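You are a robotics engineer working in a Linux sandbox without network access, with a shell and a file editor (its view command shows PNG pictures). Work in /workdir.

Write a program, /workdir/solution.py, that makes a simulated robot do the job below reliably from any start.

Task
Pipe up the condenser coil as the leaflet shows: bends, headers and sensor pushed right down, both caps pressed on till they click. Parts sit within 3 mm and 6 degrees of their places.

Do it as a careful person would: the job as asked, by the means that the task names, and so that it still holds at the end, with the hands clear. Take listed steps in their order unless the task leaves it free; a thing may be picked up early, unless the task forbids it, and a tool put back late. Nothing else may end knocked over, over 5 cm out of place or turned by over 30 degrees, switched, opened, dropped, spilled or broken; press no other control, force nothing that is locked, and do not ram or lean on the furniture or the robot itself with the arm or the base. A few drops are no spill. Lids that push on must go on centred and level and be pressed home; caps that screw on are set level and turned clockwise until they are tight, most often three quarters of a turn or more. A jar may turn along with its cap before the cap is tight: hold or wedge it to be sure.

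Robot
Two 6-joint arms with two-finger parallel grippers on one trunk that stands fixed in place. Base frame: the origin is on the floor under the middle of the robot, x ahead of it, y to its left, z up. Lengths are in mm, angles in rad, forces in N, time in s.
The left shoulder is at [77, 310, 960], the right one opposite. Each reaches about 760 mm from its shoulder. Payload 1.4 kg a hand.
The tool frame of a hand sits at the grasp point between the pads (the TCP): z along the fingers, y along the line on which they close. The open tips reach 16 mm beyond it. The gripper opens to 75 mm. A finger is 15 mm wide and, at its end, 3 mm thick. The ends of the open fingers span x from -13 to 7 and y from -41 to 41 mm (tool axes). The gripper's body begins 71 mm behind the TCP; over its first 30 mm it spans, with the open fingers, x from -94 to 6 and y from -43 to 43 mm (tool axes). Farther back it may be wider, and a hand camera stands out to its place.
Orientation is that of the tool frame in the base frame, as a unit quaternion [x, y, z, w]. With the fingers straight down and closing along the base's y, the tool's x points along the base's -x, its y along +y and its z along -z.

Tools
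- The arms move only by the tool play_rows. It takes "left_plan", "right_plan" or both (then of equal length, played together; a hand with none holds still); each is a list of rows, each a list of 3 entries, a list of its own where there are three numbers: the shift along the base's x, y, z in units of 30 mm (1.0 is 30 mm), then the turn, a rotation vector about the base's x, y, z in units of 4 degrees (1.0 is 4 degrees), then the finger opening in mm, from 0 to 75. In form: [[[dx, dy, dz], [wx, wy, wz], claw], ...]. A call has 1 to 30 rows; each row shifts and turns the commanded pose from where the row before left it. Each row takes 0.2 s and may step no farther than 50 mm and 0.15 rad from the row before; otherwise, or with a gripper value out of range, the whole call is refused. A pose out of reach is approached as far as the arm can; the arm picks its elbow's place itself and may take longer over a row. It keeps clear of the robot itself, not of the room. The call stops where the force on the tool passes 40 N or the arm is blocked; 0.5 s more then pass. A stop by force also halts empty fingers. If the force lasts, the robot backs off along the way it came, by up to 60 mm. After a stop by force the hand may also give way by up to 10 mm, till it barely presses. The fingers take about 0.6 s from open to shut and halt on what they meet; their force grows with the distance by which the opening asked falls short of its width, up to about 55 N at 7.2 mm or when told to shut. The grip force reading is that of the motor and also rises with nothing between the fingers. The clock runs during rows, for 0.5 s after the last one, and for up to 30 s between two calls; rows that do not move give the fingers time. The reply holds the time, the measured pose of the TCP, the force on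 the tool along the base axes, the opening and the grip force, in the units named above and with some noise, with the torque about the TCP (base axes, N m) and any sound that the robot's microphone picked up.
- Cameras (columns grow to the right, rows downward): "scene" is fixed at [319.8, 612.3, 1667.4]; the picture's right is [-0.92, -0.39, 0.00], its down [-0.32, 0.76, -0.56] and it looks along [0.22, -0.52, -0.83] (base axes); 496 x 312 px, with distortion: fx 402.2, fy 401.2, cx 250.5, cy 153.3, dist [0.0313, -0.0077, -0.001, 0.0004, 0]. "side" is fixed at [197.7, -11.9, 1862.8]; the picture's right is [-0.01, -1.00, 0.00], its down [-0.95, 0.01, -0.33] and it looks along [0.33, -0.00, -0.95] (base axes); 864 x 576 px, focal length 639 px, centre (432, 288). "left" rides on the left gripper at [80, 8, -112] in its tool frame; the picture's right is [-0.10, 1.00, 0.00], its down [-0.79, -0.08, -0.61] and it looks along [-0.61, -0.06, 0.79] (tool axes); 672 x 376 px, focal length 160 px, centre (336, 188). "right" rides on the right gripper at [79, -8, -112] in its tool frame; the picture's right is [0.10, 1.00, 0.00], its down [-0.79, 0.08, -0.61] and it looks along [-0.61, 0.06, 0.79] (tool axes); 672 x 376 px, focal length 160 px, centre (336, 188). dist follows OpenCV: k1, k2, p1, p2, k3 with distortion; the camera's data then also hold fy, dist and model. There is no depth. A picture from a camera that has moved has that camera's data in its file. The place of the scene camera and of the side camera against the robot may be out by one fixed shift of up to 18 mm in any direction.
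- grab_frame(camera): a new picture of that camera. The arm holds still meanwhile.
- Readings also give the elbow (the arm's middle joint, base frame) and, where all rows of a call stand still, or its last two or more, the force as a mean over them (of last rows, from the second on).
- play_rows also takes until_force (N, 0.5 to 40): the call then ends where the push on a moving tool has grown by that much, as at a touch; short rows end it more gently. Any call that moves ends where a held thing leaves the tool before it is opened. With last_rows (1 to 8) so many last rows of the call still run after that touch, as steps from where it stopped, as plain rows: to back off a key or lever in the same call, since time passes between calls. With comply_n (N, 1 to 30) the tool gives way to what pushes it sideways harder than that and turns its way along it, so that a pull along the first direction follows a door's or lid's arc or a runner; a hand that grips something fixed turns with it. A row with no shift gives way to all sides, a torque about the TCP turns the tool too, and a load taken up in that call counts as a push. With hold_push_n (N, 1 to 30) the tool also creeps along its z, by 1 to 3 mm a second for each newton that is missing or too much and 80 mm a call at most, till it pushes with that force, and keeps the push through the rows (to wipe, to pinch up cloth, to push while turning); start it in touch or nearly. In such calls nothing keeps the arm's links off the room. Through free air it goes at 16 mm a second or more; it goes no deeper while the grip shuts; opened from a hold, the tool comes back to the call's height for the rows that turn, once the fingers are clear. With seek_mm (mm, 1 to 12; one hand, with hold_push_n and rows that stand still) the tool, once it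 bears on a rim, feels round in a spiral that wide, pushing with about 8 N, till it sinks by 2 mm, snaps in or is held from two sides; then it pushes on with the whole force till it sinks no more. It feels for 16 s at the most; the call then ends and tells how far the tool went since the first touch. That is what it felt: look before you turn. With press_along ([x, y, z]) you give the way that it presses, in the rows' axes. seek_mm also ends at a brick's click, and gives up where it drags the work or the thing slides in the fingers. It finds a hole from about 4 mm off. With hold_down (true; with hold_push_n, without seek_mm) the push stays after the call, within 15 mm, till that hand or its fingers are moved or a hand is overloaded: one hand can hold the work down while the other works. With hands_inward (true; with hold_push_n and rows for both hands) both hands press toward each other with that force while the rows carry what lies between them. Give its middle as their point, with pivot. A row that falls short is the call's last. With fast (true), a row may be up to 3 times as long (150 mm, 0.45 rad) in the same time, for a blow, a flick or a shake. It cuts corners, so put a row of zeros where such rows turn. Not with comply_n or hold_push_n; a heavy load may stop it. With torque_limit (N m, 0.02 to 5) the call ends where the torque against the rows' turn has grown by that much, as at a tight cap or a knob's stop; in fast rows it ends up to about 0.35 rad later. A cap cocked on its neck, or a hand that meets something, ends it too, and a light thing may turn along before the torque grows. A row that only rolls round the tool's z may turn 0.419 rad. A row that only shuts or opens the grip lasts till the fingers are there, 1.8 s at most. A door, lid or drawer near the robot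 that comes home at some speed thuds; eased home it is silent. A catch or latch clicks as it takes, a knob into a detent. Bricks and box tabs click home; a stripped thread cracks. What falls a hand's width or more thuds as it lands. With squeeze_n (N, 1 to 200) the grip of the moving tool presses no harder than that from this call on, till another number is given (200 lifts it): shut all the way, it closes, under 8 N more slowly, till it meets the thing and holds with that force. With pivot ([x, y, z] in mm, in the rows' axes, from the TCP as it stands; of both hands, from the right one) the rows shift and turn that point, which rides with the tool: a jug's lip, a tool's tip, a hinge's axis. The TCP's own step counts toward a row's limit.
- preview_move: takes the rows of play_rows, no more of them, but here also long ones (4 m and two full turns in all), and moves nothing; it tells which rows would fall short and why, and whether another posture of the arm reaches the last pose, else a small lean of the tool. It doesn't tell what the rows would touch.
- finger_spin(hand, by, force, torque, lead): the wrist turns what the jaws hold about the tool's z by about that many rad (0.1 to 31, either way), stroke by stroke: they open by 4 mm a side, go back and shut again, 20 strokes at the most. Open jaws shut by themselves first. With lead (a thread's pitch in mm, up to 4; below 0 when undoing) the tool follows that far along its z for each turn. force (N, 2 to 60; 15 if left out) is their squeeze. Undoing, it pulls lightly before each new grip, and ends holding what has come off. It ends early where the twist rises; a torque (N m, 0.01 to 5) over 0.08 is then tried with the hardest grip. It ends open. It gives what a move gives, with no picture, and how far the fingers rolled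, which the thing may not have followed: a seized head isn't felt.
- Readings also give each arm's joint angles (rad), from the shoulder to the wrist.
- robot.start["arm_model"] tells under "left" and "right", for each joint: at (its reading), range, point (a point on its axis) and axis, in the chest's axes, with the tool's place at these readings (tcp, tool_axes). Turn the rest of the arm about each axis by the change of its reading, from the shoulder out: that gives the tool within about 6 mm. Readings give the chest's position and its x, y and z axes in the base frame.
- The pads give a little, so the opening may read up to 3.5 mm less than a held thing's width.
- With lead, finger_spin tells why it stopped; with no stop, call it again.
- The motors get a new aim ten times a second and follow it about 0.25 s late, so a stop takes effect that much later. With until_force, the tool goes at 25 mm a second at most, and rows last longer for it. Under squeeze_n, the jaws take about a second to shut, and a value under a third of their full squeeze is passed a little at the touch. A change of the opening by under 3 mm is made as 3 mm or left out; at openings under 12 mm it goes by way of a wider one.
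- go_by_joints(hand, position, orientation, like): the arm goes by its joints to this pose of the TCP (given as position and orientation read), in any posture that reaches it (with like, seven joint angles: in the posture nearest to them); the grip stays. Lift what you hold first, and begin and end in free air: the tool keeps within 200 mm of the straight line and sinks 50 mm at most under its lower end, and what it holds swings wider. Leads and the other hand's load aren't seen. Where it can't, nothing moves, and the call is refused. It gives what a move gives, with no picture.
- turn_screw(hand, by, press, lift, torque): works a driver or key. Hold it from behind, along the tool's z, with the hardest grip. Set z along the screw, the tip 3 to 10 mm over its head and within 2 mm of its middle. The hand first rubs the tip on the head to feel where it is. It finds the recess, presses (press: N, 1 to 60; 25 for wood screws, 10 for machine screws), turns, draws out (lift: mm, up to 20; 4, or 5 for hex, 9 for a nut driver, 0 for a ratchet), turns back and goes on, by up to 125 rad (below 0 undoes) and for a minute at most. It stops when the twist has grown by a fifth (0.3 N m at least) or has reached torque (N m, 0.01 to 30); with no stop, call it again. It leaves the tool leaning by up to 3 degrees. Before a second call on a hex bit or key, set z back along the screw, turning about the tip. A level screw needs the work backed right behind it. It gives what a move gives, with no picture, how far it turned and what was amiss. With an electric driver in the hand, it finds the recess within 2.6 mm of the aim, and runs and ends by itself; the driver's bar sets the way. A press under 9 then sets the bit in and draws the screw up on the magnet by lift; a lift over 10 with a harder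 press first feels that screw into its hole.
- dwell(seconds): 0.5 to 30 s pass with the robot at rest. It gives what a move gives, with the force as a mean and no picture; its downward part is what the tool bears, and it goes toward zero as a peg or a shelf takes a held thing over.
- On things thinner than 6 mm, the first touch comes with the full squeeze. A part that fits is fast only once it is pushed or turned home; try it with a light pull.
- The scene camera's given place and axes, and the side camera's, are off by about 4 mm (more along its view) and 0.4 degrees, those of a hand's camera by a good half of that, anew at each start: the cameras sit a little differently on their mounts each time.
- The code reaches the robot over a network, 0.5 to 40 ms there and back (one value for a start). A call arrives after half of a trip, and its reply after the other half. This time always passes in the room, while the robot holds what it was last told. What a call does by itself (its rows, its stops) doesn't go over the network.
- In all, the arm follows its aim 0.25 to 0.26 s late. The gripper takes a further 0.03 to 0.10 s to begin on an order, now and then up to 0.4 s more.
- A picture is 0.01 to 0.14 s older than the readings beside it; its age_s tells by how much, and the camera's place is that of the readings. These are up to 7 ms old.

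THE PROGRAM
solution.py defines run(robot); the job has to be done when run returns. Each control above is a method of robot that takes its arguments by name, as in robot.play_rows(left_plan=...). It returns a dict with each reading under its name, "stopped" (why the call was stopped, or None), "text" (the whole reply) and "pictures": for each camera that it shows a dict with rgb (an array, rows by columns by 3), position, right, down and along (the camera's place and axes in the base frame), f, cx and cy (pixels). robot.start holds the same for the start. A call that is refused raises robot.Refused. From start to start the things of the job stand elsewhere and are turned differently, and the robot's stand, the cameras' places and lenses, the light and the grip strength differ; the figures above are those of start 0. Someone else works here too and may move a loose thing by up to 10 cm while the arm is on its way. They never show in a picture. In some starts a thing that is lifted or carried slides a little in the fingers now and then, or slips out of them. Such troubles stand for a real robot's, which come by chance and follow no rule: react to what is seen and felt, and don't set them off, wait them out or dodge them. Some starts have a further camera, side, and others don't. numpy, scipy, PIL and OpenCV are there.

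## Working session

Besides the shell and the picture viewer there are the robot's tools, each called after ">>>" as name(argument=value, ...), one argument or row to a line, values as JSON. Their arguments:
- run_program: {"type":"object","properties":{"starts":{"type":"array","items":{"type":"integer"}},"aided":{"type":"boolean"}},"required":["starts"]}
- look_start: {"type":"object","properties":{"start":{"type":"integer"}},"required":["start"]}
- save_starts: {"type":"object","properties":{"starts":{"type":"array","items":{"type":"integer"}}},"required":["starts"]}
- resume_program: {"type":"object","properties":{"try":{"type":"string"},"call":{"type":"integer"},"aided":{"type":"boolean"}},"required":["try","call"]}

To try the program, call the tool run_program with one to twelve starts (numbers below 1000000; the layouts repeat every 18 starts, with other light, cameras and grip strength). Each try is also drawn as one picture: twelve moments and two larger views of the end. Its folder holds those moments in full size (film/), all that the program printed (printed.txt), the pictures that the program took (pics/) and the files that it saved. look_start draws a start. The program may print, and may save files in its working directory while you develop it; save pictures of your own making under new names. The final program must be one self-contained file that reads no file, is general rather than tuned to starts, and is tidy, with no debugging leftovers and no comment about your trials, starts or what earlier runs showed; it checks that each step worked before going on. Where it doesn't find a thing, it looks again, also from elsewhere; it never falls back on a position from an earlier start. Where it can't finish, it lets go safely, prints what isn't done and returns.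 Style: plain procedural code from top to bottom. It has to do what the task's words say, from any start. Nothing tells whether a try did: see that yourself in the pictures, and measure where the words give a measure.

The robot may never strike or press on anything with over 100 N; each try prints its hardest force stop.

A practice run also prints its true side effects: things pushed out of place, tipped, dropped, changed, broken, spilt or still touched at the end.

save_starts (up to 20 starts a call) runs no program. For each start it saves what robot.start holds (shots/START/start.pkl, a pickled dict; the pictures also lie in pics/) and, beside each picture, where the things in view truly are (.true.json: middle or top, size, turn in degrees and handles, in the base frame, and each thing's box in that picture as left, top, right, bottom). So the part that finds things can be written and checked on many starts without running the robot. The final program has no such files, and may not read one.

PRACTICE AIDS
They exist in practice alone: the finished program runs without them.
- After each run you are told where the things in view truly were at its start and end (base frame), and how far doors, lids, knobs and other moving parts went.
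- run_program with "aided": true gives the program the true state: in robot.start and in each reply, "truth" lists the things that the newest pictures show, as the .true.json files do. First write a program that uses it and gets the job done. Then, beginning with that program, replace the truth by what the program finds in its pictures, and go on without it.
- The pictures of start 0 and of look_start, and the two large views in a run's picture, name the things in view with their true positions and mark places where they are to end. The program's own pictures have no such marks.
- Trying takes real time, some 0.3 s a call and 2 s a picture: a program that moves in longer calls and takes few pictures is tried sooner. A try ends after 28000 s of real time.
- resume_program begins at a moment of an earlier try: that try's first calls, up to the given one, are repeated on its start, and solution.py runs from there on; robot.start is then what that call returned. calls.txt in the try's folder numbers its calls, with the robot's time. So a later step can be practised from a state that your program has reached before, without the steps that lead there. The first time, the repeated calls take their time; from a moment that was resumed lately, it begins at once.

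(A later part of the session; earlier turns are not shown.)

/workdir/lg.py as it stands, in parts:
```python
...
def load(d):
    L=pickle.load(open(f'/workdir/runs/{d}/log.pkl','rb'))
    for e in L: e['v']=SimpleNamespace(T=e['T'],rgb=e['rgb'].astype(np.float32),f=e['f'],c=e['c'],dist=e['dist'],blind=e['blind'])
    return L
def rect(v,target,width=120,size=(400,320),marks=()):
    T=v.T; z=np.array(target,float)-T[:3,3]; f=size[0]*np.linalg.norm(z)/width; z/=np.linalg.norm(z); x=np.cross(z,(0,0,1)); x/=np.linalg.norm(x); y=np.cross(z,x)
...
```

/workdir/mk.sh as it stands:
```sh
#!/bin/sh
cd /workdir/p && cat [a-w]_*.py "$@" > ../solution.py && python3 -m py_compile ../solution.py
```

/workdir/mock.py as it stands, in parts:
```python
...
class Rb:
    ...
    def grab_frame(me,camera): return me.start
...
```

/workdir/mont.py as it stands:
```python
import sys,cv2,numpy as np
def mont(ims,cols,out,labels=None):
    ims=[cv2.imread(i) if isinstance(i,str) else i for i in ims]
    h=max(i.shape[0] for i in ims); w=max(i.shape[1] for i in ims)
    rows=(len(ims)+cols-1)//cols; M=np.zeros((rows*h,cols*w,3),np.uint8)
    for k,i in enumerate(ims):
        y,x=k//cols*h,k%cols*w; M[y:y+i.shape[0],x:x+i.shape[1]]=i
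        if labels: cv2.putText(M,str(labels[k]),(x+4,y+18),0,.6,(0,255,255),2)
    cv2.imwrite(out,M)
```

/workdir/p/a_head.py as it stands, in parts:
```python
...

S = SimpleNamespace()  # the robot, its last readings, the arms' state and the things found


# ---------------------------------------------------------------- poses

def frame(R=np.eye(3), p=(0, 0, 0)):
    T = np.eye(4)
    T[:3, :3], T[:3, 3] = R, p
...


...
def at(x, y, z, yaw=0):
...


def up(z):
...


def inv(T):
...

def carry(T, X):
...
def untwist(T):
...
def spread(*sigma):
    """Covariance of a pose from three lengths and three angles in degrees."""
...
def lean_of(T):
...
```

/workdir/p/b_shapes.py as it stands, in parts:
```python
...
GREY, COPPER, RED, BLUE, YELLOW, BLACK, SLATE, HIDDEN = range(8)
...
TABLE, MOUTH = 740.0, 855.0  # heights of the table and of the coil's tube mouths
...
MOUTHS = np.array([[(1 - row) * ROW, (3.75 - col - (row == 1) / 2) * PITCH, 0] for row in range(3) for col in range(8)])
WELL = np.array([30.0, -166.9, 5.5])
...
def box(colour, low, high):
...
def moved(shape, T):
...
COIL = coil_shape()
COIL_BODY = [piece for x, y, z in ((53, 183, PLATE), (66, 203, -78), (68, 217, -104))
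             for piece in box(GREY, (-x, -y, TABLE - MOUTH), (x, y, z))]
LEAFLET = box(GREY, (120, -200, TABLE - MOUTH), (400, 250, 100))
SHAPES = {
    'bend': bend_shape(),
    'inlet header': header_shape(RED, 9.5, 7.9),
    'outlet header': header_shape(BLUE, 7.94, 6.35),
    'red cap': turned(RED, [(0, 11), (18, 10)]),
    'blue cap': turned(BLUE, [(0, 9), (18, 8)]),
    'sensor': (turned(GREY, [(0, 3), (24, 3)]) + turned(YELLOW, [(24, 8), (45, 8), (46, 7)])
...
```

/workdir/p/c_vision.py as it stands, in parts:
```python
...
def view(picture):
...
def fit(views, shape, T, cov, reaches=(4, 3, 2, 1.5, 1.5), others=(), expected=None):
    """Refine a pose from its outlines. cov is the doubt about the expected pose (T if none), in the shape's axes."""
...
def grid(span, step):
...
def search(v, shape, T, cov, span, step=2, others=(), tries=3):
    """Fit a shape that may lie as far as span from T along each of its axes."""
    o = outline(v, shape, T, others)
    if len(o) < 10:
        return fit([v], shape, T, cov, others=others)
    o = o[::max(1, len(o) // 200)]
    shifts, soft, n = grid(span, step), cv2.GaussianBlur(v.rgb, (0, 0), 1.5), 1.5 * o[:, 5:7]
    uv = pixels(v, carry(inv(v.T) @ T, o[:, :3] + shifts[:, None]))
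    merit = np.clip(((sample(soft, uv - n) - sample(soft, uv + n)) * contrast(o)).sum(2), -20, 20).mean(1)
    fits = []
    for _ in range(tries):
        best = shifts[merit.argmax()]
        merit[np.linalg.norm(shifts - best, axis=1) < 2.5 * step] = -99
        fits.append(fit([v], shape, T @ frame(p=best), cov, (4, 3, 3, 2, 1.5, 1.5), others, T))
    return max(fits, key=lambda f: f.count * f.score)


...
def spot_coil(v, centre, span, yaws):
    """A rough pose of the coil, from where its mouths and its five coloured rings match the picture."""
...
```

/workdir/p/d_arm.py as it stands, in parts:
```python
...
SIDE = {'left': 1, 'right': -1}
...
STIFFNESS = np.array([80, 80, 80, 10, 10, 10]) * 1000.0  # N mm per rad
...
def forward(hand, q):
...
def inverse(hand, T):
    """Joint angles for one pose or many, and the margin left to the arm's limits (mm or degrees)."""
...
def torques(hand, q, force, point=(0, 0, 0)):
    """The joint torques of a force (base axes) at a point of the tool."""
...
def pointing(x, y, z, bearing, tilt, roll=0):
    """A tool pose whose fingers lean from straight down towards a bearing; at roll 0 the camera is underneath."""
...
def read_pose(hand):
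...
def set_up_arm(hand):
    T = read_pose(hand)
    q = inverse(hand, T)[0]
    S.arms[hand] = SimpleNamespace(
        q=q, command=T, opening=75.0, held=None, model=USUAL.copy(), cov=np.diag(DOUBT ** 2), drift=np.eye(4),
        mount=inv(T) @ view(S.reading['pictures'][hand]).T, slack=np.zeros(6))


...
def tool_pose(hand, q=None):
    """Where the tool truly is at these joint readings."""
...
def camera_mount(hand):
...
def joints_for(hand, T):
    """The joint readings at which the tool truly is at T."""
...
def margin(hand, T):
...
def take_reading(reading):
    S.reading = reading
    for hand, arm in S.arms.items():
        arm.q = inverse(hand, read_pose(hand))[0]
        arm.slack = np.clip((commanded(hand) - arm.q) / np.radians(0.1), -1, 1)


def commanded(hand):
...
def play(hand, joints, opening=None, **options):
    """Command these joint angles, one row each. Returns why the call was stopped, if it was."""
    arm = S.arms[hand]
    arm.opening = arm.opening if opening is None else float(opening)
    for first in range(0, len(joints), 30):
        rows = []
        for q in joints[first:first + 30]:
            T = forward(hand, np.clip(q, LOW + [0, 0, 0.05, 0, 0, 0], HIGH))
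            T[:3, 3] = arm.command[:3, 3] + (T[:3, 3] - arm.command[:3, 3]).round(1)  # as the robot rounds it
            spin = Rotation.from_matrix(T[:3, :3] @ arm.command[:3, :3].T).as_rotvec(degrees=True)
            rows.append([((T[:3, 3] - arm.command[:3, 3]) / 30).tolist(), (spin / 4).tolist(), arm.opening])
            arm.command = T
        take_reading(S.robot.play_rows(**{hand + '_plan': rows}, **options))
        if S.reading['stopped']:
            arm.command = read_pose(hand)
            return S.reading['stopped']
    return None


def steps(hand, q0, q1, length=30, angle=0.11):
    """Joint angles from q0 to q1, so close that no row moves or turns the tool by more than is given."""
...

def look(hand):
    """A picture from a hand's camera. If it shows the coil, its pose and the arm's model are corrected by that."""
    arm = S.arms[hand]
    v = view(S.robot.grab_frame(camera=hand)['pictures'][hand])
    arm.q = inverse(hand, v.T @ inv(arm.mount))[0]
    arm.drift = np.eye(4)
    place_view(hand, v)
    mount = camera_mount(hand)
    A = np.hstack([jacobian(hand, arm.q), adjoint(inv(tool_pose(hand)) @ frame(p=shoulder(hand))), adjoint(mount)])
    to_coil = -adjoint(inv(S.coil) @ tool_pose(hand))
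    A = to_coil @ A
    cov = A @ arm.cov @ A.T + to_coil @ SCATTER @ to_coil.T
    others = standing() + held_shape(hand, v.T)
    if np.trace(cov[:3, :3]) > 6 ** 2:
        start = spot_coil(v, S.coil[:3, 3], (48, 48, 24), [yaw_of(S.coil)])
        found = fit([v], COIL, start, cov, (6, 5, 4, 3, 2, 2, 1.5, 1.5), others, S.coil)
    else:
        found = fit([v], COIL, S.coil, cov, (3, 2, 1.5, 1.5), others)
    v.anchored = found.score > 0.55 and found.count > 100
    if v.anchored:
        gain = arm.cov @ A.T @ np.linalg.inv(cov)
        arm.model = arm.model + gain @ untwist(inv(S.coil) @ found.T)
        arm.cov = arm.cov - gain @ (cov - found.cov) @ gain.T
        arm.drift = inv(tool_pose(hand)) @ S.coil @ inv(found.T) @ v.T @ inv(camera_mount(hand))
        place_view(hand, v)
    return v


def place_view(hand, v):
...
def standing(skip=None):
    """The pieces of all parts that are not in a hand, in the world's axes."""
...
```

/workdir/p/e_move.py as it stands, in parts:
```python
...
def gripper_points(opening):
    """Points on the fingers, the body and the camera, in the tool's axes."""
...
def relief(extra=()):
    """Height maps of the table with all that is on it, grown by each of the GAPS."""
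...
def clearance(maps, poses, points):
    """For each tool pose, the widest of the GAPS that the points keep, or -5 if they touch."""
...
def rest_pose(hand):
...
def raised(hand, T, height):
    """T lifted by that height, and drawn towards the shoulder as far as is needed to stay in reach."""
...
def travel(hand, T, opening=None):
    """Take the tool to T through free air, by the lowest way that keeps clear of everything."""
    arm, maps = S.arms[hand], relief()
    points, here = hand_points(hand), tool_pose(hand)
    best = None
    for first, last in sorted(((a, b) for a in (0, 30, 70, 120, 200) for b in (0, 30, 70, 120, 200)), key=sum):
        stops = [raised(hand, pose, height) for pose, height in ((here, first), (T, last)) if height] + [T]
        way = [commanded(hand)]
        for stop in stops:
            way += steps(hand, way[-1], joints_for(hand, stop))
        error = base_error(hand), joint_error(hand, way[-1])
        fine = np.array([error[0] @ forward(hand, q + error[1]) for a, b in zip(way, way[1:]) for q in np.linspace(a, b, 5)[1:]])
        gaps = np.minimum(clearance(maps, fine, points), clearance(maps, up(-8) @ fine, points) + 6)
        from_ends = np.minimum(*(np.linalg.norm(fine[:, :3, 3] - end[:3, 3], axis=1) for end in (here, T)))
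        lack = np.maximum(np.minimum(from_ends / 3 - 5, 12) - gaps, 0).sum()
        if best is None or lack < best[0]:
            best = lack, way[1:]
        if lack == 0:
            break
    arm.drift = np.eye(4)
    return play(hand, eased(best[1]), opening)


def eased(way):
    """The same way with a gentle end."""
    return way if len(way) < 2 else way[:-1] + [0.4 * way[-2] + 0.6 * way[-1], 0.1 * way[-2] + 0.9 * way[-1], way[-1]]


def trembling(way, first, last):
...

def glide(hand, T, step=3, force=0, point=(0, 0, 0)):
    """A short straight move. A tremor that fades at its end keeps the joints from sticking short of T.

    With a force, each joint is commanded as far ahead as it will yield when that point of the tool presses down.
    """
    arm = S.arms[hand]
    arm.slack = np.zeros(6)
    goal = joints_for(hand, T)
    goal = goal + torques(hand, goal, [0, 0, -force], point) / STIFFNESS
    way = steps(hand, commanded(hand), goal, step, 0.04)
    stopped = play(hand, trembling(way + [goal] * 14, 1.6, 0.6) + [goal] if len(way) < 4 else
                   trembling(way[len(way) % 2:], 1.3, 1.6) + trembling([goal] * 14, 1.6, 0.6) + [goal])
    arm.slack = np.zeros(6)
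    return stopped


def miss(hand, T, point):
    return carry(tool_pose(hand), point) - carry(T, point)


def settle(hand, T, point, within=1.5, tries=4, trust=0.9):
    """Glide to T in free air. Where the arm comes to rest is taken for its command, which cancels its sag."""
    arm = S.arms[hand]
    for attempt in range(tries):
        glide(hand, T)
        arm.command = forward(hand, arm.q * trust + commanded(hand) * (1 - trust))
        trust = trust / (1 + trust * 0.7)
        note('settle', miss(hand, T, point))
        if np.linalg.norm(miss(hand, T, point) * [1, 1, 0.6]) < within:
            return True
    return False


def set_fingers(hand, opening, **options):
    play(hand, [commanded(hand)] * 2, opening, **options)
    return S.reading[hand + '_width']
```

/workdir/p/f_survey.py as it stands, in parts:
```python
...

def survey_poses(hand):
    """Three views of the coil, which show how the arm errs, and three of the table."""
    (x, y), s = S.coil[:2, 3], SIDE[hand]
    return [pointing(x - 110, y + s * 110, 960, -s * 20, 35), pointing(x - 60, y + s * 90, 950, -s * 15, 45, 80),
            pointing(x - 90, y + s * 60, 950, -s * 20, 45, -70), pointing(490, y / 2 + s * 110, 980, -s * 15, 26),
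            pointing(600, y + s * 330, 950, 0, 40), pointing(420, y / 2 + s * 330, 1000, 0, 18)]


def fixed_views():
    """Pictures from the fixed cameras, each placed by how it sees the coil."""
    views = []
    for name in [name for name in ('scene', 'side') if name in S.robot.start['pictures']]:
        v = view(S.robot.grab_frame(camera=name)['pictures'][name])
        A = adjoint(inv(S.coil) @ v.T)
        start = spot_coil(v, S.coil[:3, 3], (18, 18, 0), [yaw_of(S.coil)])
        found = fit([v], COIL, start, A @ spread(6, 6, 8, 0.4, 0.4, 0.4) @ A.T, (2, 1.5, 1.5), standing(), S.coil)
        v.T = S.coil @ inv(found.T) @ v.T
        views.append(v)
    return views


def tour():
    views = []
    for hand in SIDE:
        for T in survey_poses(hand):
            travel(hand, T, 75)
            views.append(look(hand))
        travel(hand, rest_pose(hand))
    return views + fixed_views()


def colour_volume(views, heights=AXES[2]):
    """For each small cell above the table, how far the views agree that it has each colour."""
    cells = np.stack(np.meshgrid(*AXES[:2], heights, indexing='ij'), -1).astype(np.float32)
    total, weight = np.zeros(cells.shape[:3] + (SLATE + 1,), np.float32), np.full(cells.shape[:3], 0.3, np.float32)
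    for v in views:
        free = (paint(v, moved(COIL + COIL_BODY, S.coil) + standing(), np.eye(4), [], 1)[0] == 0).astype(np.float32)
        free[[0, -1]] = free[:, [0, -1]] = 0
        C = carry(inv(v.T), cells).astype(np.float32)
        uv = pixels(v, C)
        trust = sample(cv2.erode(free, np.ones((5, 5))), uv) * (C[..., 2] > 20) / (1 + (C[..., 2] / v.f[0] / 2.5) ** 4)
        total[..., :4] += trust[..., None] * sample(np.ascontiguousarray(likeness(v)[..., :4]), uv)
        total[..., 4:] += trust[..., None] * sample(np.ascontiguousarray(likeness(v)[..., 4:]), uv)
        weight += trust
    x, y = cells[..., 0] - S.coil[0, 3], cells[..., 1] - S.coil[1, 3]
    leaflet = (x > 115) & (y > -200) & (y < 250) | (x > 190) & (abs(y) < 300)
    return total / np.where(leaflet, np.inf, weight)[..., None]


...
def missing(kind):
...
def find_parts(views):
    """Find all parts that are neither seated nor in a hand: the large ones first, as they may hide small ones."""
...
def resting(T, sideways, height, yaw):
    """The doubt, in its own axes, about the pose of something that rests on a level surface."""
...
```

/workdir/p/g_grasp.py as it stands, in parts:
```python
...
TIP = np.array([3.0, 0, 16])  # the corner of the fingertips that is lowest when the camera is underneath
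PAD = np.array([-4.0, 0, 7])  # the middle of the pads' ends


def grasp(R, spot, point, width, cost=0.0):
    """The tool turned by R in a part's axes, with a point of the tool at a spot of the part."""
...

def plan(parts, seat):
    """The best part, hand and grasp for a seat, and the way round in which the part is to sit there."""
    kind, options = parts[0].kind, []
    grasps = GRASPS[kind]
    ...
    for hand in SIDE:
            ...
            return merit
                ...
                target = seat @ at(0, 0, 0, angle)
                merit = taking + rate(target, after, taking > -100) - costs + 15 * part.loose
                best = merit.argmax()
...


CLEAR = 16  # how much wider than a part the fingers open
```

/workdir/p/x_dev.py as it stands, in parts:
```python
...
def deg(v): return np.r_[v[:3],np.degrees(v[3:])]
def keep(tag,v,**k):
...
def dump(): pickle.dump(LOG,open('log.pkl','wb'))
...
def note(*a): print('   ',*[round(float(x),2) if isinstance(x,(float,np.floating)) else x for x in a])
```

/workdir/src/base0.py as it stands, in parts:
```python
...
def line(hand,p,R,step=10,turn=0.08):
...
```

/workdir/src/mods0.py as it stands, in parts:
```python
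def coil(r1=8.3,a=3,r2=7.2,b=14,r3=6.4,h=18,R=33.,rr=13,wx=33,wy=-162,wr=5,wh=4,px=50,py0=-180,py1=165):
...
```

```bash
cd /workdir; python3 - <<'EOF'
s=open('p/b_shapes.py').read()
s=s.replace("box(GREY, (120, -200, TABLE - MOUTH), (400, 250, 100))","box(GREY, (135, -200, TABLE - MOUTH), (400, 235, 100))")
open('p/b_shapes.py','w').write(s)

s=open('p/a_head.py').read()
s=s.replace('''things found

''','''things found


class Trouble(Exception):
    """A step did not work, so things have to be looked at afresh."""

''',1)
open('p/a_head.py','w').write(s)

s=open('p/c_vision.py').read()
s=s.replace('''"""Fit a shape that may lie as far as span from T along each of its axes."""''','''"""Fit a shape that may lie as far as span from T along each of the world's axes."""''')
s=s.replace("shifts, soft, n = grid(span, step), cv2","shifts, soft, n = grid(span, step) @ T[:3, :3], cv2")
open('p/c_vision.py','w').write(s)

s=open('p/d_arm.py').read()
s=s.replace("slack=np.zeros(6))\n","slack=np.zeros(6), settled=0)\n")
s=s.replace('''    S.reading = reading
''','''    S.reading = reading
    S.heard += [line for line in reading['text'].split('\\n') if line.startswith('heard')]
''')
s=s.replace('''            arm.command = read_pose(hand)
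            return''','''            arm.command, arm.settled = read_pose(hand), 0
            note('STOP', S.reading['stopped'][:110])
            return''')
old=s[s.index('def look(hand)'):s.index('    mount = camera_mount(hand)\n    A = np.hstack')]
s=s.replace(old,'''def glance(hand):
    """A picture from a hand's camera, placed by the arm's model."""
    arm = S.arms[hand]
    v = view(S.robot.grab_frame(camera=hand)['pictures'][hand])
    arm.q, arm.drift = inverse(hand, v.T @ inv(arm.mount))[0], np.eye(4)
    place_view(hand, v)
    return v


def look(hand):
    """A glance. If it shows the coil, its place and the arm's model are corrected by that."""
    arm, v = S.arms[hand], glance(hand)
''')
open('p/d_arm.py','w').write(s)

s=open('p/e_move.py').read()
s=s.replace('''    arm.drift = np.eye(4)
    return play(hand, eased(best[1]), opening)
''','''    arm.drift, arm.settled = np.eye(4), 0
    if best[0] > 0: note('lack', best[0])
    if play(hand, eased(best[1]), opening):
        raise Trouble('a move was stopped')
''')
s=s[:s.index('def glide(')]+'''def glide(hand, T, step=3, force=0, point=(0, 0, 0)):
    """A short straight move. A tremor that fades at its end keeps the joints from sticking short of T.

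    With a force, each joint is commanded as far ahead as it will yield when that point of the tool presses down.
    """
    arm = S.arms[hand]
    arm.slack = np.zeros(6)
    goal = joints_for(hand, T)
    goal = goal + torques(hand, goal, [0, 0, -force], point) / STIFFNESS
    way = steps(hand, commanded(hand), goal, step, 0.04)
    way = way + [goal] * (len(way) % 2)
    stopped = play(hand, trembling(way, 1.4, 1.8) + trembling([goal] * 14, 1.8, 0.6) + [goal])
    arm.slack = np.zeros(6)
    return stopped


def miss(hand, T, point):
    return carry(tool_pose(hand), point) - carry(T, point)


def settle(hand, T, point, within=1.5, tries=4, height=4):
    """Glide to T in free air. Where the arm comes to rest is taken for its command, which cancels its sag."""
    arm = S.arms[hand]
    for _ in range(tries):
        if glide(hand, T):
            raise Trouble('a move was stopped')
        trust, arm.settled = max(0.9 / (1 + arm.settled), 0.3), arm.settled + 1
        arm.command = forward(hand, arm.q * trust + commanded(hand) * (1 - trust))
        error = miss(hand, T, point)
        note('settle', error)
        if np.hypot(*error[:2]) < within and abs(error[2]) < height:
            break


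def set_fingers(hand, opening):
    play(hand, [commanded(hand)] * 2, opening)
    return S.reading[hand + '_width']


'''
open('p/e_move.py','w').write(s)

s=open('p/f_survey.py').read()
old=s[s.index('def survey_poses'):s.index('def fixed_views')]
s=s.replace(old,'''def survey_poses(hand, again):
    """Three views of the coil, which show how the arm errs, and three of the table; or other views of the table."""
    (x, y), s = S.coil[:2, 3], SIDE[hand]
    if again:
        return [pointing(350, y / 2 + s * 130, 960, -s * 10, 5), pointing(560, y + s * 250, 960, -s * 20, 30),
                pointing(640, y + s * 410, 930, -s * 20, 35), pointing(480, s * 450, 960, s * 10, 20)]
    return [pointing(x - 110, y + s * 110, 960, -s * 20, 35), pointing(x - 60, y + s * 90, 950, -s * 15, 45, 80),
            pointing(x - 90, y + s * 60, 950, -s * 20, 45, -70), pointing(490, y / 2 + s * 110, 980, -s * 15, 26),
            pointing(600, y + s * 330, 950, 0, 40), pointing(420, y / 2 + s * 330, 1000, 0, 18)]


''')
old=s[s.index('def tour'):s.index('def colour_volume')]
s=s.replace(old,'''def tour(again=False):
    views = []
    for hand in SIDE:
        use(hand)
        for T in survey_poses(hand, again):
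            options = np.array([raised(hand, T, height) for height in (0, 20, 40, 60)])
            travel(hand, options[clearance(relief(), up(-15) @ options, gripper_points(75)).argmax()], 75)
            views.append(look(hand))
            keep('s', views[-1])
    use(None)
    return views + fixed_views()


''')
s+='''

def survey():
    views = tour()
    find_parts(views)
    if any(map(missing, SHAPES)):
        views += tour(again=True)
        find_parts(views)
    note('survey', [(kind, missing(kind)) for kind in SHAPES if missing(kind)], *['%s %.2f %.2f %d' % (p.kind[:3], p.merit, p.score[0], lean_of(p.T)) for p in S.parts if not p.done])
    return views


'''
open('p/f_survey.py','w').write(s)

s=open('p/e_move.py').read()
s=s.replace('''def eased(way):''','''def use(hand):
    """Park the hand that was last at work, unless it is this one."""
    if S.busy not in (hand, None):
        travel(S.busy, rest_pose(S.busy))
    S.busy = hand


def eased(way):''')
open('p/e_move.py','w').write(s)

s=open('p/g_grasp.py').read()
s=s.replace('''

CLEAR = 16  # how much wider than a part the fingers open
''','')
s=s.replace('''pads' ends
''','''pads' ends
CLEAR = 16  # how much wider than a part the fingers open
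''')
s=s.replace("+ 15 * part.loose","+ 15 * (part.T[2, 3] < TABLE + 4) + chance")
s=s.replace("def plan(parts, seat):","def plan(parts, seat, whim=0):")
s=s.replace("    for hand in SIDE:\n        def rate","    chance = S.random.normal(0, whim, len(grasps))\n    for hand in SIDE:\n        def rate")
open('p/g_grasp.py','w').write(s)
EOF
cat > p/h_work.py <<'EOF'
# ---------------------------------------------------------------- taking a part and seating it

def part_pose(hand):
    return tool_pose(hand) @ camera_mount(hand) @ S.arms[hand].held.grip


def foot(hand):
    """The foot of the held part, in the tool's axes."""
    return (camera_mount(hand) @ S.arms[hand].held.grip)[:3, 3]


def holding(hand, T):
    """The tool pose that puts the held part at T."""
    return T @ inv(camera_mount(hand) @ S.arms[hand].held.grip)


def scenery(skip=None):
    return standing(skip) + moved(COIL + COIL_BODY, S.coil)


def check_hold(hand):
    if S.reading[hand + '_width'] < 6:
        raise Trouble('the part is not in the hand')


def pick(option):
    """Look at the part from three heights on the way down to it, grip it and lift it."""
    hand, part, g = option.hand, option.part, option.grasp
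    arm, opening = S.arms[hand], g.width + option.clear
    use(hand)
    travel(hand, raised(hand, part.T @ g.T, 60), opening)
    views, others = [glance(hand)], scenery(part)
    expected, doubt = part.T, resting(part.T, 8, 2.5, 4)
    f = search(views[0], part.shape, expected, doubt, (14, 14, 0), others=others)
    for height, within in ((25, 3), (0, 1.8)):
        keep('pre', views[-1], Tp=f.T, kind=part.kind); note('found', f.score, f.count, deg(untwist(inv(expected) @ f.T)))
        if f.score < 0.4 or np.linalg.norm((f.T - expected)[:3, 3]) > 10:
            raise Trouble('the part is not where it was')
        part.T = f.T
        settle(hand, raised(hand, part.T @ g.T, height) if height else part.T @ g.T, PAD, within, height=within + 1)
        views.append(glance(hand))
        f = fit(views, part.shape, part.T, doubt, (3, 2, 1.5, 1.5), others, expected)
    last = fit(views[-1:], part.shape, f.T, spread(0.7, 0.7, 0.7, 0.5, 0.5, 0.5), (2, 1.5), others)
    keep('pre', views[-1], Tp=last.T, kind=part.kind); note('found', f.score, f.count, deg(untwist(inv(expected) @ f.T)), last.score, untwist(inv(f.T) @ last.T)[:3])
    if last.score < 0.4:
        raise Trouble('the part is not where it was')
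    aside = (inv(tool_pose(hand)) @ last.T @ g.T @ frame(p=PAD))[:3, 3] - PAD
    part.grip = inv(tool_pose(hand) @ frame(p=(0, aside[1], 0)) @ camera_mount(hand)) @ last.T
    width = set_fingers(hand, 0)
    note('grip', width, g.width, aside)
    if not g.width - 5 < width < g.width + 3:
        set_fingers(hand, opening)
        raise Trouble('the grip missed')
    arm.held, part.home, part.T, part.done = part, last.T, None, False
    if glide(hand, up(30) @ tool_pose(hand)):
        raise Trouble('the part could not be lifted')
    check_hold(hand)


def see_held(hand):
    """Correct the arm's place and the grip on the held part from a picture."""
    check_hold(hand)
    part, v = S.arms[hand].held, look(hand)
    T = v.T @ part.grip
    f = fit([v], part.shape, T, spread(1, 1, 1, 2, 2, 2), others=scenery())
    keep('held', v, Tp=f.T, kind=part.kind); note('held', v.anchored, untwist(S.arms[hand].drift)[:3], f.score, f.count, deg(untwist(inv(T) @ f.T)))
    part.grip = inv(v.T) @ f.T


def insert(hand, target, depth):
    """Line the held part up over its seat and lower it in. Tells whether it went in."""
    over = up(depth + 7) @ target
    settle(hand, holding(hand, up(9) @ over), foot(hand), 3, height=6)
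    for attempt in range(5):
        see_held(hand)
        error = miss(hand, holding(hand, over), foot(hand))
        note('hover', error, np.degrees(part_pose(hand)[:2, 2]))
        if attempt and np.hypot(*error[:2]) < 1.4:
            break
        settle(hand, holding(hand, over), foot(hand), 1.1, 3)
    for height in (depth - 7, -2):
        glide(hand, holding(hand, up(height) @ target), 1.5)
        check_hold(hand)
        note('sunk', (part_pose(hand) - target)[:3, 3], np.degrees(part_pose(hand)[:2, 2]))
    return (part_pose(hand) - target)[2, 3] < depth - 6


def press(hand, target, forces):
    """Lean on the held part as hard as the wrist allows, then give it short thrusts until it is heard to click."""
    T, point = holding(hand, up((part_pose(hand) - target)[2, 3]) @ target), foot(hand)
    rest = joints_for(hand, T)
    yields = torques(hand, rest, [0, 0, -1], point) / STIFFNESS
    steady = min(7, 0.11 / abs(yields[3:]).max())
    glide(hand, T, 8, steady, point)
    for force in forces:
        if clicked():
            break
        base = rest + yields * steady
        way = steps(hand, base, rest + yields * force, 140, 0.4)
        play(hand, steps(hand, commanded(hand), base, 10))
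        play(hand, way + way[-2::-1] + [base], fast=True)
        note('thrust', force, (part_pose(hand) - target)[:3, 3], S.heard)
    glide(hand, holding(hand, up((part_pose(hand) - target)[2, 3]) @ target), 8)


def clicked():
    return any('snap' in sound or 'click' in sound for sound in S.heard)


def release(hand, T):
    """Let go of the held part, which is expected at T, and lift the hand clear."""
    arm = S.arms[hand]
    part, arm.held = arm.held, None
    part.T = T
    set_fingers(hand, min(S.reading[hand + '_width'] + CLEAR, 75))
    glide(hand, raised(hand, tool_pose(hand), 30))
    return part


def sits(views, part, target):
    """Measure a part in its seat. Tells whether it is right down and upright."""
    f = fit(views, part.shape, target, spread(1.5, 1.5, 4, 4, 4, 1.5), (5, 4, 3, 2, 1.5, 1.5), scenery(part))
    keep('free', views[0], Tp=f.T, kind=part.kind); note('seen', part.kind, views[0].anchored, f.score, f.count, (f.T - target)[:3, 3], np.degrees(f.T[:2, 2]))
    part.done = f.score > 0.4 and abs(f.T - target)[2, 3] < 3 and lean_of(f.T) < 4.5
    part.T = target if part.done else f.T
    return part.done


def put(option, job):
    hand, target = option.hand, option.target
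    travel(hand, raised(hand, holding(hand, target), job.depth + 35))
    see_held(hand)
    S.heard = []
    for _ in range(4):
        if insert(hand, target, job.depth):
            break
    else:
        raise Trouble('the part does not go in')
    if job.forces:
        press(hand, target, job.forces)
    part = release(hand, target)
    if not sits([look(hand)], part, target):
        raise Trouble('the part does not sit right')
    job.part = part


# ---------------------------------------------------------------- the job

def seat(a, b):
    """Where the foot of a part that joins two mouths belongs."""
    across = MOUTHS[b] - MOUTHS[a]
    return S.coil @ at(*(MOUTHS[a] + MOUTHS[b])[:2] / 2, -14, np.degrees(np.arctan2(across[1], across[0])))


def list_jobs():
    """The leaflet's steps, each with the part's seat, how deep it goes in and the thrusts that it may need."""
    in_rows, diagonal = [(1, 2), (5, 6), (9, 10), (13, 14), (17, 18), (21, 22)], [(8, 16), (3, 11), (12, 20), (7, 15)]
    inlet, outlet, click = seat(0, 4), seat(19, 23), (16, 20, 25, 30, 38, 46, 55)
    rows = [('bend', seat(*pair), 14, ()) for pair in in_rows + diagonal]
    rows += [('inlet header', inlet, 14, ()), ('outlet header', outlet, 14, ()),
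             ('red cap', inlet @ up(81), 15, click), ('blue cap', outlet @ up(81), 15, click),
             ('sensor', S.coil @ at(*WELL) @ up(-25.5), 25.5, (12,))]
    return [SimpleNamespace(kind=kind, seat=T, depth=depth, forces=forces, part=None) for kind, T, depth, forces in rows]


def recover():
    """Free the working hand after trouble, and look at everything again."""
    hand = S.busy
    arm = S.arms[hand]
    if arm.held and S.reading[hand + '_width'] < 6:
        S.parts.remove(arm.held)
        arm.held = None
    glide(hand, raised(hand, tool_pose(hand), 40))
    if arm.held:
        travel(hand, raised(hand, holding(hand, arm.held.home), 40))
        insert(hand, arm.held.home, 10)
        release(hand, arm.held.home)
    survey()


def do(job):
    for attempt in range(4):
        parts = [part for part in S.parts if part.kind == job.kind and not part.done]
        option = plan(parts, job.seat, 3 * attempt) if parts else None
        if option is None:
            note('NO PLAN', job.kind, len(parts))
            return
        option.clear = 30 if job.kind == 'sensor' else CLEAR
        say_plan(option)
        try:
            pick(option)
            put(option, job)
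            return
        except Trouble as trouble:
            print(f'{job.kind}: {trouble}', S.reading['time'], S.heard)
            recover()


def set_up(robot):
    S.robot, S.reading, S.random = robot, robot.start, np.random.default_rng(0)
    S.arms, S.parts, S.heard, S.busy = {}, [], [], None
    v = view(robot.start['pictures']['scene'])
    rough = spot_coil(v, np.array([640, 25, MOUTH]), (150, 225, 0), range(-12, 13, 4))
    S.coil = fit([v], COIL, rough, spread(10, 10, 0.1, 0.01, 0.01, 3), (2, 1.5, 1.5)).T
    S.fixtures = moved(LEAFLET, S.coil)
    for hand in SIDE:
        set_up_arm(hand)
    for hand in SIDE:
        travel(hand, rest_pose(hand))


EOF
cat >> p/x_dev.py <<'EOF'
def say_plan(o):
    T=o.part.T@o.grasp.T; U=o.target@o.grasp.T
    print('PLAN %.0fs'%S.reading['time'],o.part.kind,o.hand,round(o.merit),o.part.T[:3,3].round(),'tilt',round(180-lean_of(T)),'cant',round(np.degrees(np.arcsin(U[2,1]))),o.grasp.width,'margin',margin(o.hand,np.array([T,U])).round())
EOF
cat > p/x8.py <<'EOF'
def run(robot):
    try:
        set_up(robot); survey(); jobs=list_jobs()
        for job in jobs: do(job)
        use(None)
    finally:
        dump(); print('\n'*30,'done',''.join(str(int(j.part is not None)) for j in jobs),S.reading['time'])
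EOF
./mk.sh x_dev.py x8.py; grep -n "def keep" -A2 p/x_dev.py
```

```text
5:def keep(tag,v,**k):
6-    LOG.append(dict(tag=tag,T=v.T,rgb=v.rgb.astype(np.uint8),f=v.f,c=v.c,dist=v.dist,blind=v.blind,coil=S.coil,parts=[(p.kind,p.T) for p in S.parts],time=S.reading['time'],**k))
7-def dump(): pickle.dump(LOG,open('log.pkl','wb'))
```

```bash
cd /workdir; df -h . | tail -1; du -sh runs; sed -i "s/rgb=v.rgb.astype(np.uint8),/rgb=cv2.imencode('.jpg',v.rgb.astype(np.uint8)[...,::-1],[1,97,cv2.IMWRITE_JPEG_SAMPLING_FACTOR,cv2.IMWRITE_JPEG_SAMPLING_FACTOR_444])[1],/" p/x_dev.py
python3 - <<'EOF'
s=open('/workdir/lg.py').read()
s=s.replace("    for e in L: e['v']","    for e in L:\n        if e['rgb'].ndim<3: e['rgb']=cv2.imdecode(e['rgb'],1)[...,::-1].copy()\n    for e in L: e['v']")
open('/workdir/lg.py','w').write(s)
EOF
./mk.sh x_dev.py x8.py; python3 -c "
import cv2,numpy as np; print(cv2.imencode('.jpg',np.zeros((10,10,3),np.uint8)[...,::-1],[1,97,cv2.IMWRITE_JPEG_SAMPLING_FACTOR,cv2.IMWRITE_JPEG_SAMPLING_FACTOR_444])[1].shape)"
```

```text
/dev/vda        252G  2.5G   79G   4% /
1001M	runs
(636,)
```

>>> run_program(
  starts=[1,2,9],
)

```text
start 1: the program ran to its end; ended at 1613 s after 545 calls; force stops 0; side effects: none; picture: runs/022_start1/film.png
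truly, at the start (base frame, mm): copper coil bend middle [464.0, 195.0, 766.0], turned -2.0 degrees; copper coil bend middle [462.0, 153.0, 766.0], turned -2.0 degrees; copper coil bend middle [461.0, 111.0, 766.0], turned -2.0 degrees; copper coil bend middle [460.0, 69.0, 766.0], turned -2.0 degrees; copper coil bend middle [459.0, 27.0, 766.0], turned -2.0 degrees; copper coil bend middle [458.0, -15.0, 766.0], turned -2.0 degrees; copper coil bend middle [457.0, -57.0, 766.0], turned -2.0 degrees; copper coil bend middle [455.0, -99.0, 766.0], turned -2.0 degrees; copper coil bend middle [454.0, -141.0, 766.0], turned -2.0 degrees; copper coil bend middle [422.0, -255.0, 761.0], turned 59.0 degrees; inlet header middle [629.0, 277.0, 793.0], turned -27.0 degrees; outlet header middle [643.0, -254.0, 793.0], turned 2.0 degrees; yellow coil sensor middle [513.0, -315.0, 767.0], turned -144.0 degrees; red header cap middle [726.0, 407.0, 749.0], turned 99.0 degrees; blue header cap middle [575.0, -410.0, 749.0], turned 81.0 degrees; bend holder block middle [458.0, 6.0, 747.0], turned -92.0 degrees
truly, at the end (base frame, mm): copper coil bend middle [462.0, 195.0, 766.0], turned -2.0 degrees; copper coil bend middle [572.0, 86.0, 862.0], turned 90.0 degrees; copper coil bend middle [588.0, -19.0, 862.0], turned -30.0 degrees; copper coil bend middle [622.0, -133.0, 862.0], turned 29.0 degrees; copper coil bend middle [605.0, -86.0, 862.0], turned -90.0 degrees; copper coil bend middle [572.0, -66.0, 862.0], turned -90.0 degrees; copper coil bend middle [588.0, 133.0, 862.0], turned -30.0 degrees; copper coil bend middle [605.0, 66.0, 862.0], turned 90.0 degrees; copper coil bend middle [622.0, 19.0, 862.0], turned 29.0 degrees; copper coil bend middle [638.0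, -67.0, 862.0], turned 90.0 degrees; inlet header middle [639.0, 67.0, 889.0], turned -90.0 degrees; outlet header middle [572.0, -48.0, 889.0], turned 90.0 degrees; yellow coil sensor middle [635.0, -167.0, 862.0], turned -144.0 degrees; red header cap middle [639.0, 67.0, 931.0], turned 52.0 degrees; blue header cap middle [572.0, -48.0, 931.0], turned 21.0 degrees; sensor holder block middle [570.0, -345.0, 747.0], turned -90.0 degrees
41 0.09] 0.86 61 [-0.02  0.07 -0.01  0.06  0.08  0.01]
    hover [0.27 0.49 2.54] [-0.04 -0.09]
    sunk [ 0.26 -0.05  7.28] [-0.34 -0.01]
    sunk [ 4.34 -0.03  2.58] [-1.   0.4]
    thrust 16 [1.57 3.75 0.65] []
    thrust 20 [-0.19  3.19  0.22] []
    thrust 25 [-0.6   2.26 -0.88] ['heard: snap']
    seen red cap True 1.0 84 [0.44 0.21 1.31] [-0.19 -0.05]
PLAN 1446s blue cap right 112 [ 560. -410.  741.] tilt 36 cant 0 18 margin [29. 29.]
    found 0.96 78 [-0.01 -3.05  1.97 -0.01  0.01  0.24]
    settle [1.59 1.27 5.81]
    settle [1.54 1.94 4.42]
    settle [0.72 1.36 1.14]
    found 0.96 154 [ 0.22 -2.41  1.25 -0.01  0.01  0.63]
    settle [-0.04  1.03 -0.34]
    found 0.94 227 [-0.03 -2.77  1.63 -0.03  0.03  0.82] 0.93 [-0.11  0.06  0.1 ]
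    grip 16.6 18 [ 1.3   0.25 -1.35]
    held True [-0.42  0.25 -0.35] 0.88 67 [-0.6   0.15 -0.62 -0.58 -0.31 -0.02]
    settle [ 0.13 -0.84  3.62]
    held True [-0.45 -0.26 -0.  ] 0.92 71 [-0.01  0.15 -0.22 -0.64 -0.02 -0.02]
    hover [ 0.42 -0.89 12.54] [0.42 0.49]
    settle [ 1.19 -0.04 -3.66]
    settle [-0.27 -0.07  0.88]
    held True [-0.34  0.58 -0.23] 0.9 63 [-0.02 -0.05 -0.23  0.2  -0.22 -0.02]
    hover [-0.42  1.3   0.81] [-0.44 -0.07]
    sunk [ 0.79  1.06 11.95] [-0.14 -0.1 ]
    sunk [2.13 0.5  3.28] [-0.77 -0.29]
    thrust 16 [-1.59 -1.04  0.45] []
    thrust 20 [-0.59 -2.    0.12] ['heard: snap']
    seen blue cap True 0.98 65 [-0.47 -0.5   1.71] [-0.68 -1.34]
PLAN 1533s sensor right 112 [ 498. -316.  742.] tilt 37 cant 0 16 margin [64. 38.]
    found 0.87 96 [ 2.61  2.28 -0.95  0.01  0.01  0.01]
    settle [-0.12  1.38 -1.34]
    found 0.86 198 [ 2.49  2.39 -0.87  0.04  0.03  0.15]
    settle [ 1.03 -0.95  0.42]
    found 0.81 287 [ 1.56  2.   -0.07  0.09  0.01  0.28] 0.9 [0.09 0.36 0.16]
    grip 14.4 16 [ 0.81  1.71 -1.16]
    held True [0.1  0.04 0.16] 0.72 67 [-0.09  0.62 -0.13 -0.97  0.13  0.02]
    settle [-1.58 -0.11 -1.92]
    held True [ 0.15 -0.33  0.05] 0.7 65 [ 0.15  0.16 -0.31 -0.51  0.25  0.04]
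    hover [-1.01  0.42  6.7 ] [0.67 0.61]
    settle [-1.46  0.87 -0.87]
    settle [ 2.   -0.95 -0.38]
    settle [-0.68 -1.32 -0.46]
    held True [-0.1   0.21  0.  ] 0.73 67 [ 0.17  0.07 -0.21 -0.42  0.37  0.01]
    hover [-0.28 -0.16 -0.51] [0.36 0.34]
    sunk [ 3.11  2.08 23.34] [-0.59 -0.45]
    sunk [3.13 0.52 2.64] [-0.89 -0.16]
    thrust 12 [ 1.34  2.36 -0.29] []
    seen sensor True 0.73 82 [1.06 0.43 1.36] [2.18 2.26]






























 done 011111111111111 1613.1

start 2: the program ran to its end; ended at 2422 s after 889 calls; force stops 0; side effects: none; picture: runs/022_start2/film.png
truly, at the start (base frame, mm): copper coil bend middle [467.0, 172.0, 766.0], turned 3.0 degrees; copper coil bend middle [469.0, 130.0, 766.0], turned 3.0 degrees; copper coil bend middle [471.0, 88.0, 766.0], turned 3.0 degrees; copper coil bend middle [473.0, 46.0, 766.0], turned 3.0 degrees; copper coil bend middle [475.0, 4.0, 766.0], turned 3.0 degrees; copper coil bend middle [477.0, -38.0, 766.0], turned 3.0 degrees; copper coil bend middle [479.0, -80.0, 766.0], turned 3.0 degrees; copper coil bend middle [482.0, -122.0, 766.0], turned 3.0 degrees; copper coil bend middle [484.0, -164.0, 766.0], turned 3.0 degrees; copper coil bend middle [486.0, -206.0, 766.0], turned 3.0 degrees; inlet header middle [666.0, 281.0, 793.0], turned 3.0 degrees; outlet header middle [682.0, -258.0, 793.0], turned 0.0 degrees; yellow coil sensor middle [540.0, -254.0, 767.0], turned -176.0 degrees; red header cap middle [705.0, 344.0, 749.0], turned -115.0 degrees; blue header cap middle [666.0, -418.0, 749.0], turned 157.0 degrees
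truly, at the end (base frame, mm): copper coil bend middle [688.0, 86.0, 862.0], turned 90.0 degrees; copper coil bend middle [638.0, 134.0, 862.0], turned -30.0 degrees; copper coil bend middle [622.0, -67.0, 862.0], turned -90.0 degrees; copper coil bend middle [473.0, 46.0, 766.0], turned 3.0 degrees; copper coil bend middle [638.0, -19.0, 862.0], turned -30.0 degrees; copper coil bend middle [477.0, -38.0, 766.0], turned 3.0 degrees; copper coil bend middle [672.0, -134.0, 862.0], turned 29.0 degrees; copper coil bend middle [655.0, -86.0, 862.0], turned -89.0 degrees; copper coil bend middle [484.0, -164.0, 766.0], turned 3.0 degrees; copper coil bend middle [672.0, 19.0, 862.0], turned 29.0 degrees; inlet header middle [688.0, 67.0, 889.0], turned -90.0 degrees; outlet header middle [622.0, -48.0, 889.0], turned 90.0 degrees; yellow coil sensor middle [685.0, -167.0, 862.0], turned -177.0 degrees; red header cap middle [688.0, 67.0, 931.0], turned -127.0 degrees; blue header cap middle [622.0, -48.0, 931.0], turned 176.0 degrees; sensor holder block middle [620.0, -345.0, 747.0], turned -90.0 degrees
 0.08]
    thrust 16 [-3.28  0.46 -0.56] ['heard: snap']
    seen red cap True 1.0 90 [ 0.22 -0.06  1.33] [1.21 0.22]
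PLAN 2156s blue cap right 109 [ 673. -417.  742.] tilt 48 cant 0 18 margin [41. 33.]
    found 0.95 82 [-0.65 -1.31  0.44 -0.    0.01 -0.06]
    settle [ 4.3   3.38 14.33]
    settle [-0.94 -1.46 -5.6 ]
    settle [-0.45  0.74  1.84]
    found 0.89 144 [-0.46 -1.06  0.24 -0.02  0.04 -0.11]
    settle [ 1.28 -0.2   3.14]
    settle [-1.11 -1.27 -2.72]
    found 0.89 212 [-0.25 -0.92  0.1  -0.03  0.04 -0.13] 0.97 [ 0.08 -0.03 -0.04]
    grip 17.0 18 [-3.21  0.52  0.08]
    held True [-0.06 -0.33 -0.03] 0.96 67 [ 0.07 -0.1  -0.19  0.32 -0.29 -0.01]
    settle [ 0.33 -0.55  2.34]
    held True [-0.21 -0.19  0.1 ] 0.91 59 [-0.03  0.07  0.02  0.17 -0.2  -0.01]
    hover [ 0.16 -0.52 11.86] [-0.27 -0.16]
    settle [ 0.67  0.59 -5.26]
    settle [-0.77  0.95  0.6 ]
    settle [-0.63 -0.68 -0.52]
    held True [ 0.01 -0.26 -0.08] 0.92 58 [-0.03  0.09 -0.06  0.02 -0.05 -0.01]
    hover [-0.89 -0.75 -0.44] [0.1  0.05]
    sunk [ 1.06 -1.2   8.51] [-0.12 -0.21]
    sunk [2.26 1.28 2.66] [-0.76 -0.44]
    thrust 16 [ 3.67 -2.54 -0.74] []
    thrust 20 [ 1.09  0.44 -1.65] ['heard: snap']
    seen blue cap True 0.89 62 [-0.34 -0.38  1.23] [-0.26 -0.93]
PLAN 2249s sensor right 109 [ 547. -255.  743.] tilt 52 cant 0 16 margin [55. 43.]
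    found 0.83 101 [ 2.57  3.05 -2.43  0.01 -0.   -0.1 ]
    settle [0.64 0.38 1.  ]
    found 0.59 145 [-0.48  0.71  0.07 -0.03 -0.04 -0.04]
    settle [ 0.64 -1.6   2.83]
    settle [-1.11  0.69 -1.59]
    found 0.67 247 [-0.25  1.07 -0.2  -0.01 -0.04 -0.23] 0.8 [0.01 0.11 0.  ]
    grip 14.6 16 [-1.39 -1.24  0.26]
    held True [ 0.25 -0.11  0.01] 0.51 35 [ 0.15  0.12 -0.24 -0.23  0.26  0.01]
    settle [-0.8  -1.   -2.14]
    held True [-0.06  0.29  0.04] 0.6 37 [ 0.05  0.26  0.02 -0.76  0.03  0.01]
    hover [-1.1  -0.55  7.27] [0.37 0.87]
    settle [-1.73  1.67 -3.82]
    settle [-1.06 -0.45  0.26]
    settle [0.37 0.82 1.47]
    held True [-0.37  0.49 -0.04] 0.61 49 [-0.02  0.21  0.06  0.41  0.42  0.  ]
    hover [0.   1.35 2.17] [ 0.4  -0.45]
    sunk [ 1.19  1.77 18.38] [-0.41 -0.34]
    sunk [1.49 2.05 3.38] [-0.6  -0.48]
    thrust 12 [-0.08  3.26  0.48] []
    seen sensor True 0.89 101 [0.92 0.55 1.5 ] [4.25 4.38]
sensor: the part does not sit right 2328.6 []
    survey [('sensor', 1)] ben 0.60 0.84 0 ben 0.59 0.84 0 ben 0.57 0.85 0
    NO PLAN sensor 0






























 done 100101111111110 2422.0

start 9: the program ran to its end; ended at 2445 s after 863 calls; force stops 0; side effects: none; picture: runs/022_start9/film.png
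truly, at the start (base frame, mm): copper coil bend middle [477.0, 308.0, 761.0], turned 167.0 degrees; copper coil bend middle [483.0, 233.0, 766.0], turned -2.0 degrees; copper coil bend middle [482.0, 191.0, 766.0], turned -2.0 degrees; copper coil bend middle [480.0, 149.0, 766.0], turned -2.0 degrees; copper coil bend middle [479.0, 107.0, 766.0], turned -2.0 degrees; copper coil bend middle [477.0, 65.0, 766.0], turned -2.0 degrees; copper coil bend middle [476.0, 23.0, 766.0], turned -2.0 degrees; copper coil bend middle [474.0, -19.0, 766.0], turned -2.0 degrees; copper coil bend middle [473.0, -61.0, 766.0], turned -2.0 degrees; copper coil bend middle [471.0, -103.0, 766.0], turned -2.0 degrees; inlet header middle [626.0, 411.0, 793.0], turned 8.0 degrees; outlet header middle [679.0, -152.0, 793.0], turned 1.0 degrees; yellow coil sensor middle [562.0, -215.0, 767.0], turned 166.0 degrees; red header cap middle [704.0, 501.0, 749.0], turned 134.0 degrees; blue header cap middle [490.0, -324.0, 749.0], turned -6.0 degrees
truly, at the end (base frame, mm): copper coil bend middle [655.0, 166.0, 862.0], turned 90.0 degrees; copper coil bend middle [688.0, 186.0, 862.0], turned 91.0 degrees; copper coil bend middle [483.0, 208.0, 761.0], turned -5.0 degrees; copper coil bend middle [480.0, 149.0, 766.0], turned -2.0 degrees; copper coil bend middle [671.0, 119.0, 862.0], turned 31.0 degrees; copper coil bend middle [639.0, 233.0, 862.0], turned -30.0 degrees; copper coil bend middle [638.0, 81.0, 862.0], turned -30.0 degrees; copper coil bend middle [622.0, 186.0, 862.0], turned 90.0 degrees; copper coil bend middle [622.0, 33.0, 862.0], turned -90.0 degrees; copper coil bend middle [655.0, 14.0, 862.0], turned -90.0 degrees; inlet header middle [688.0, 167.0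, 889.0], turned -90.0 degrees; outlet header middle [622.0, 52.0, 889.0], turned 90.0 degrees; yellow coil sensor middle [685.0, -67.0, 862.0], turned 165.0 degrees; red header cap middle [688.0, 167.0, 931.0], turned 104.0 degrees; blue header cap middle [622.0, 52.0, 931.0], turned -39.0 degrees; header holder block middle [622.0, 410.0, 747.0], turned -83.0 degrees
25  3.29] [ 0.74 -0.66]
    sunk [-0.34 -0.16  6.96] [0.02 0.05]
    sunk [ 1.53 -0.07  2.37] [-0.55  0.06]
    thrust 16 [-0.62  3.97 -1.59] ['heard: snap']
    seen red cap True 0.92 83 [ 0.4  -0.06  1.3 ] [ 0.43 -0.72]
PLAN 2185s blue cap right 100 [ 491. -324.  741.] tilt 52 cant 0 18 margin [38. 16.]
    found 0.84 79 [ 1.39 -4.28  1.46 -0.01 -0.   -0.04]
    settle [ 0.64  3.   10.69]
    settle [0.64 0.49 2.6 ]
    found 0.51 88 [ 1.75 -2.57  0.37 -0.03 -0.    0.  ]
    settle [ 1.13 -0.44  2.75]
    found 0.41 104 [ 1.58 -2.12  0.19 -0.04  0.01  0.06] 0.67 [-1.45  0.77  0.12]
    grip 16.7 18 [2.06 3.19 2.38]
    held True [-0.03  0.52 -0.13] 0.75 58 [ 0.4  -0.14 -0.25 -0.91  0.15 -0.01]
    settle [ 2.05 -0.18  7.49]
    settle [ 0.31 -1.65 -9.76]
    settle [ -1.37  -0.41 -11.29]
    settle [0.65 1.18 5.71]
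    held True [-0.21  0.33  0.21] 0.72 55 [ 0.09  0.04 -0.19 -1.02  0.44 -0.02]
    hover [ 1.08  0.8  14.72] [0.22 0.56]
    settle [-0.67 -0.2  -3.16]
    held True [-0.03  0.81 -0.06] 0.78 49 [-0.02  0.02 -0.67 -0.8   0.35 -0.02]
    hover [-1.36 -0.13 -3.56] [0.91 0.69]
    sunk [-1.1   0.17  8.05] [ 0.13 -0.  ]
    sunk [1.68 0.78 1.49] [-0.51 -0.28]
    thrust 16 [-4.66  2.84 -1.07] []
    thrust 20 [-4.15  2.21 -0.98] []
    thrust 25 [-0.47 -1.29 -2.02] ['heard: snap']
    seen blue cap True 0.81 61 [-0.25 -0.63  1.31] [ 0.8  -1.59]
PLAN 2280s sensor right 109 [ 563. -216.  743.] tilt 52 cant 0 16 margin [65. 27.]
    found 0.87 106 [ 3.68  2.95 -1.77  0.03  0.04 -0.08]
    settle [-0.61 -0.14  0.6 ]
    found 0.85 206 [ 2.66  2.29 -1.02  0.07  0.07  0.29]
    settle [-0.48  0.28  0.16]
    found 0.84 310 [ 2.49  2.18 -0.91  0.05  0.06  0.3 ] 0.83 [0.15 0.08 0.17]
    grip 14.6 16 [-0.19 -0.25  0.38]
    held True [-2.26  0.2  -1.06] 0.77 56 [ 0.5   0.06 -0.57 -0.93  1.41 -0.  ]
    settle [-1.07 -0.41 -3.72]
    held True [ 0.04  0.32 -0.05] 0.77 55 [ 0.16  0.05  0.18 -0.18  0.09 -0.  ]
    hover [-1.09 -0.81  2.96] [0.21 0.54]
    settle [ 0.12 -0.06  2.73]
    held True [-0.08 -0.21  0.09] 0.78 56 [ 0.05 -0.02  0.08  0.06 -0.28  0.  ]
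    hover [ 0.55 -0.69  3.16] [-0.43 -0.07]
    sunk [ 3.91  1.31 23.5 ] [-0.77 -0.35]
    sunk [4.71 1.71 6.2 ] [-1.28 -0.45]
    thrust 12 [2.71 4.84 0.83] []
    seen sensor True 0.88 115 [1.18 0.56 1.72] [4.31 2.98]
sensor: the part does not sit right 2349.3 []
    survey [('sensor', 1)] ben 0.59 0.79 0 ben 0.43 0.18 0
    NO PLAN sensor 0






























 done 101111111011110 2444.8
```

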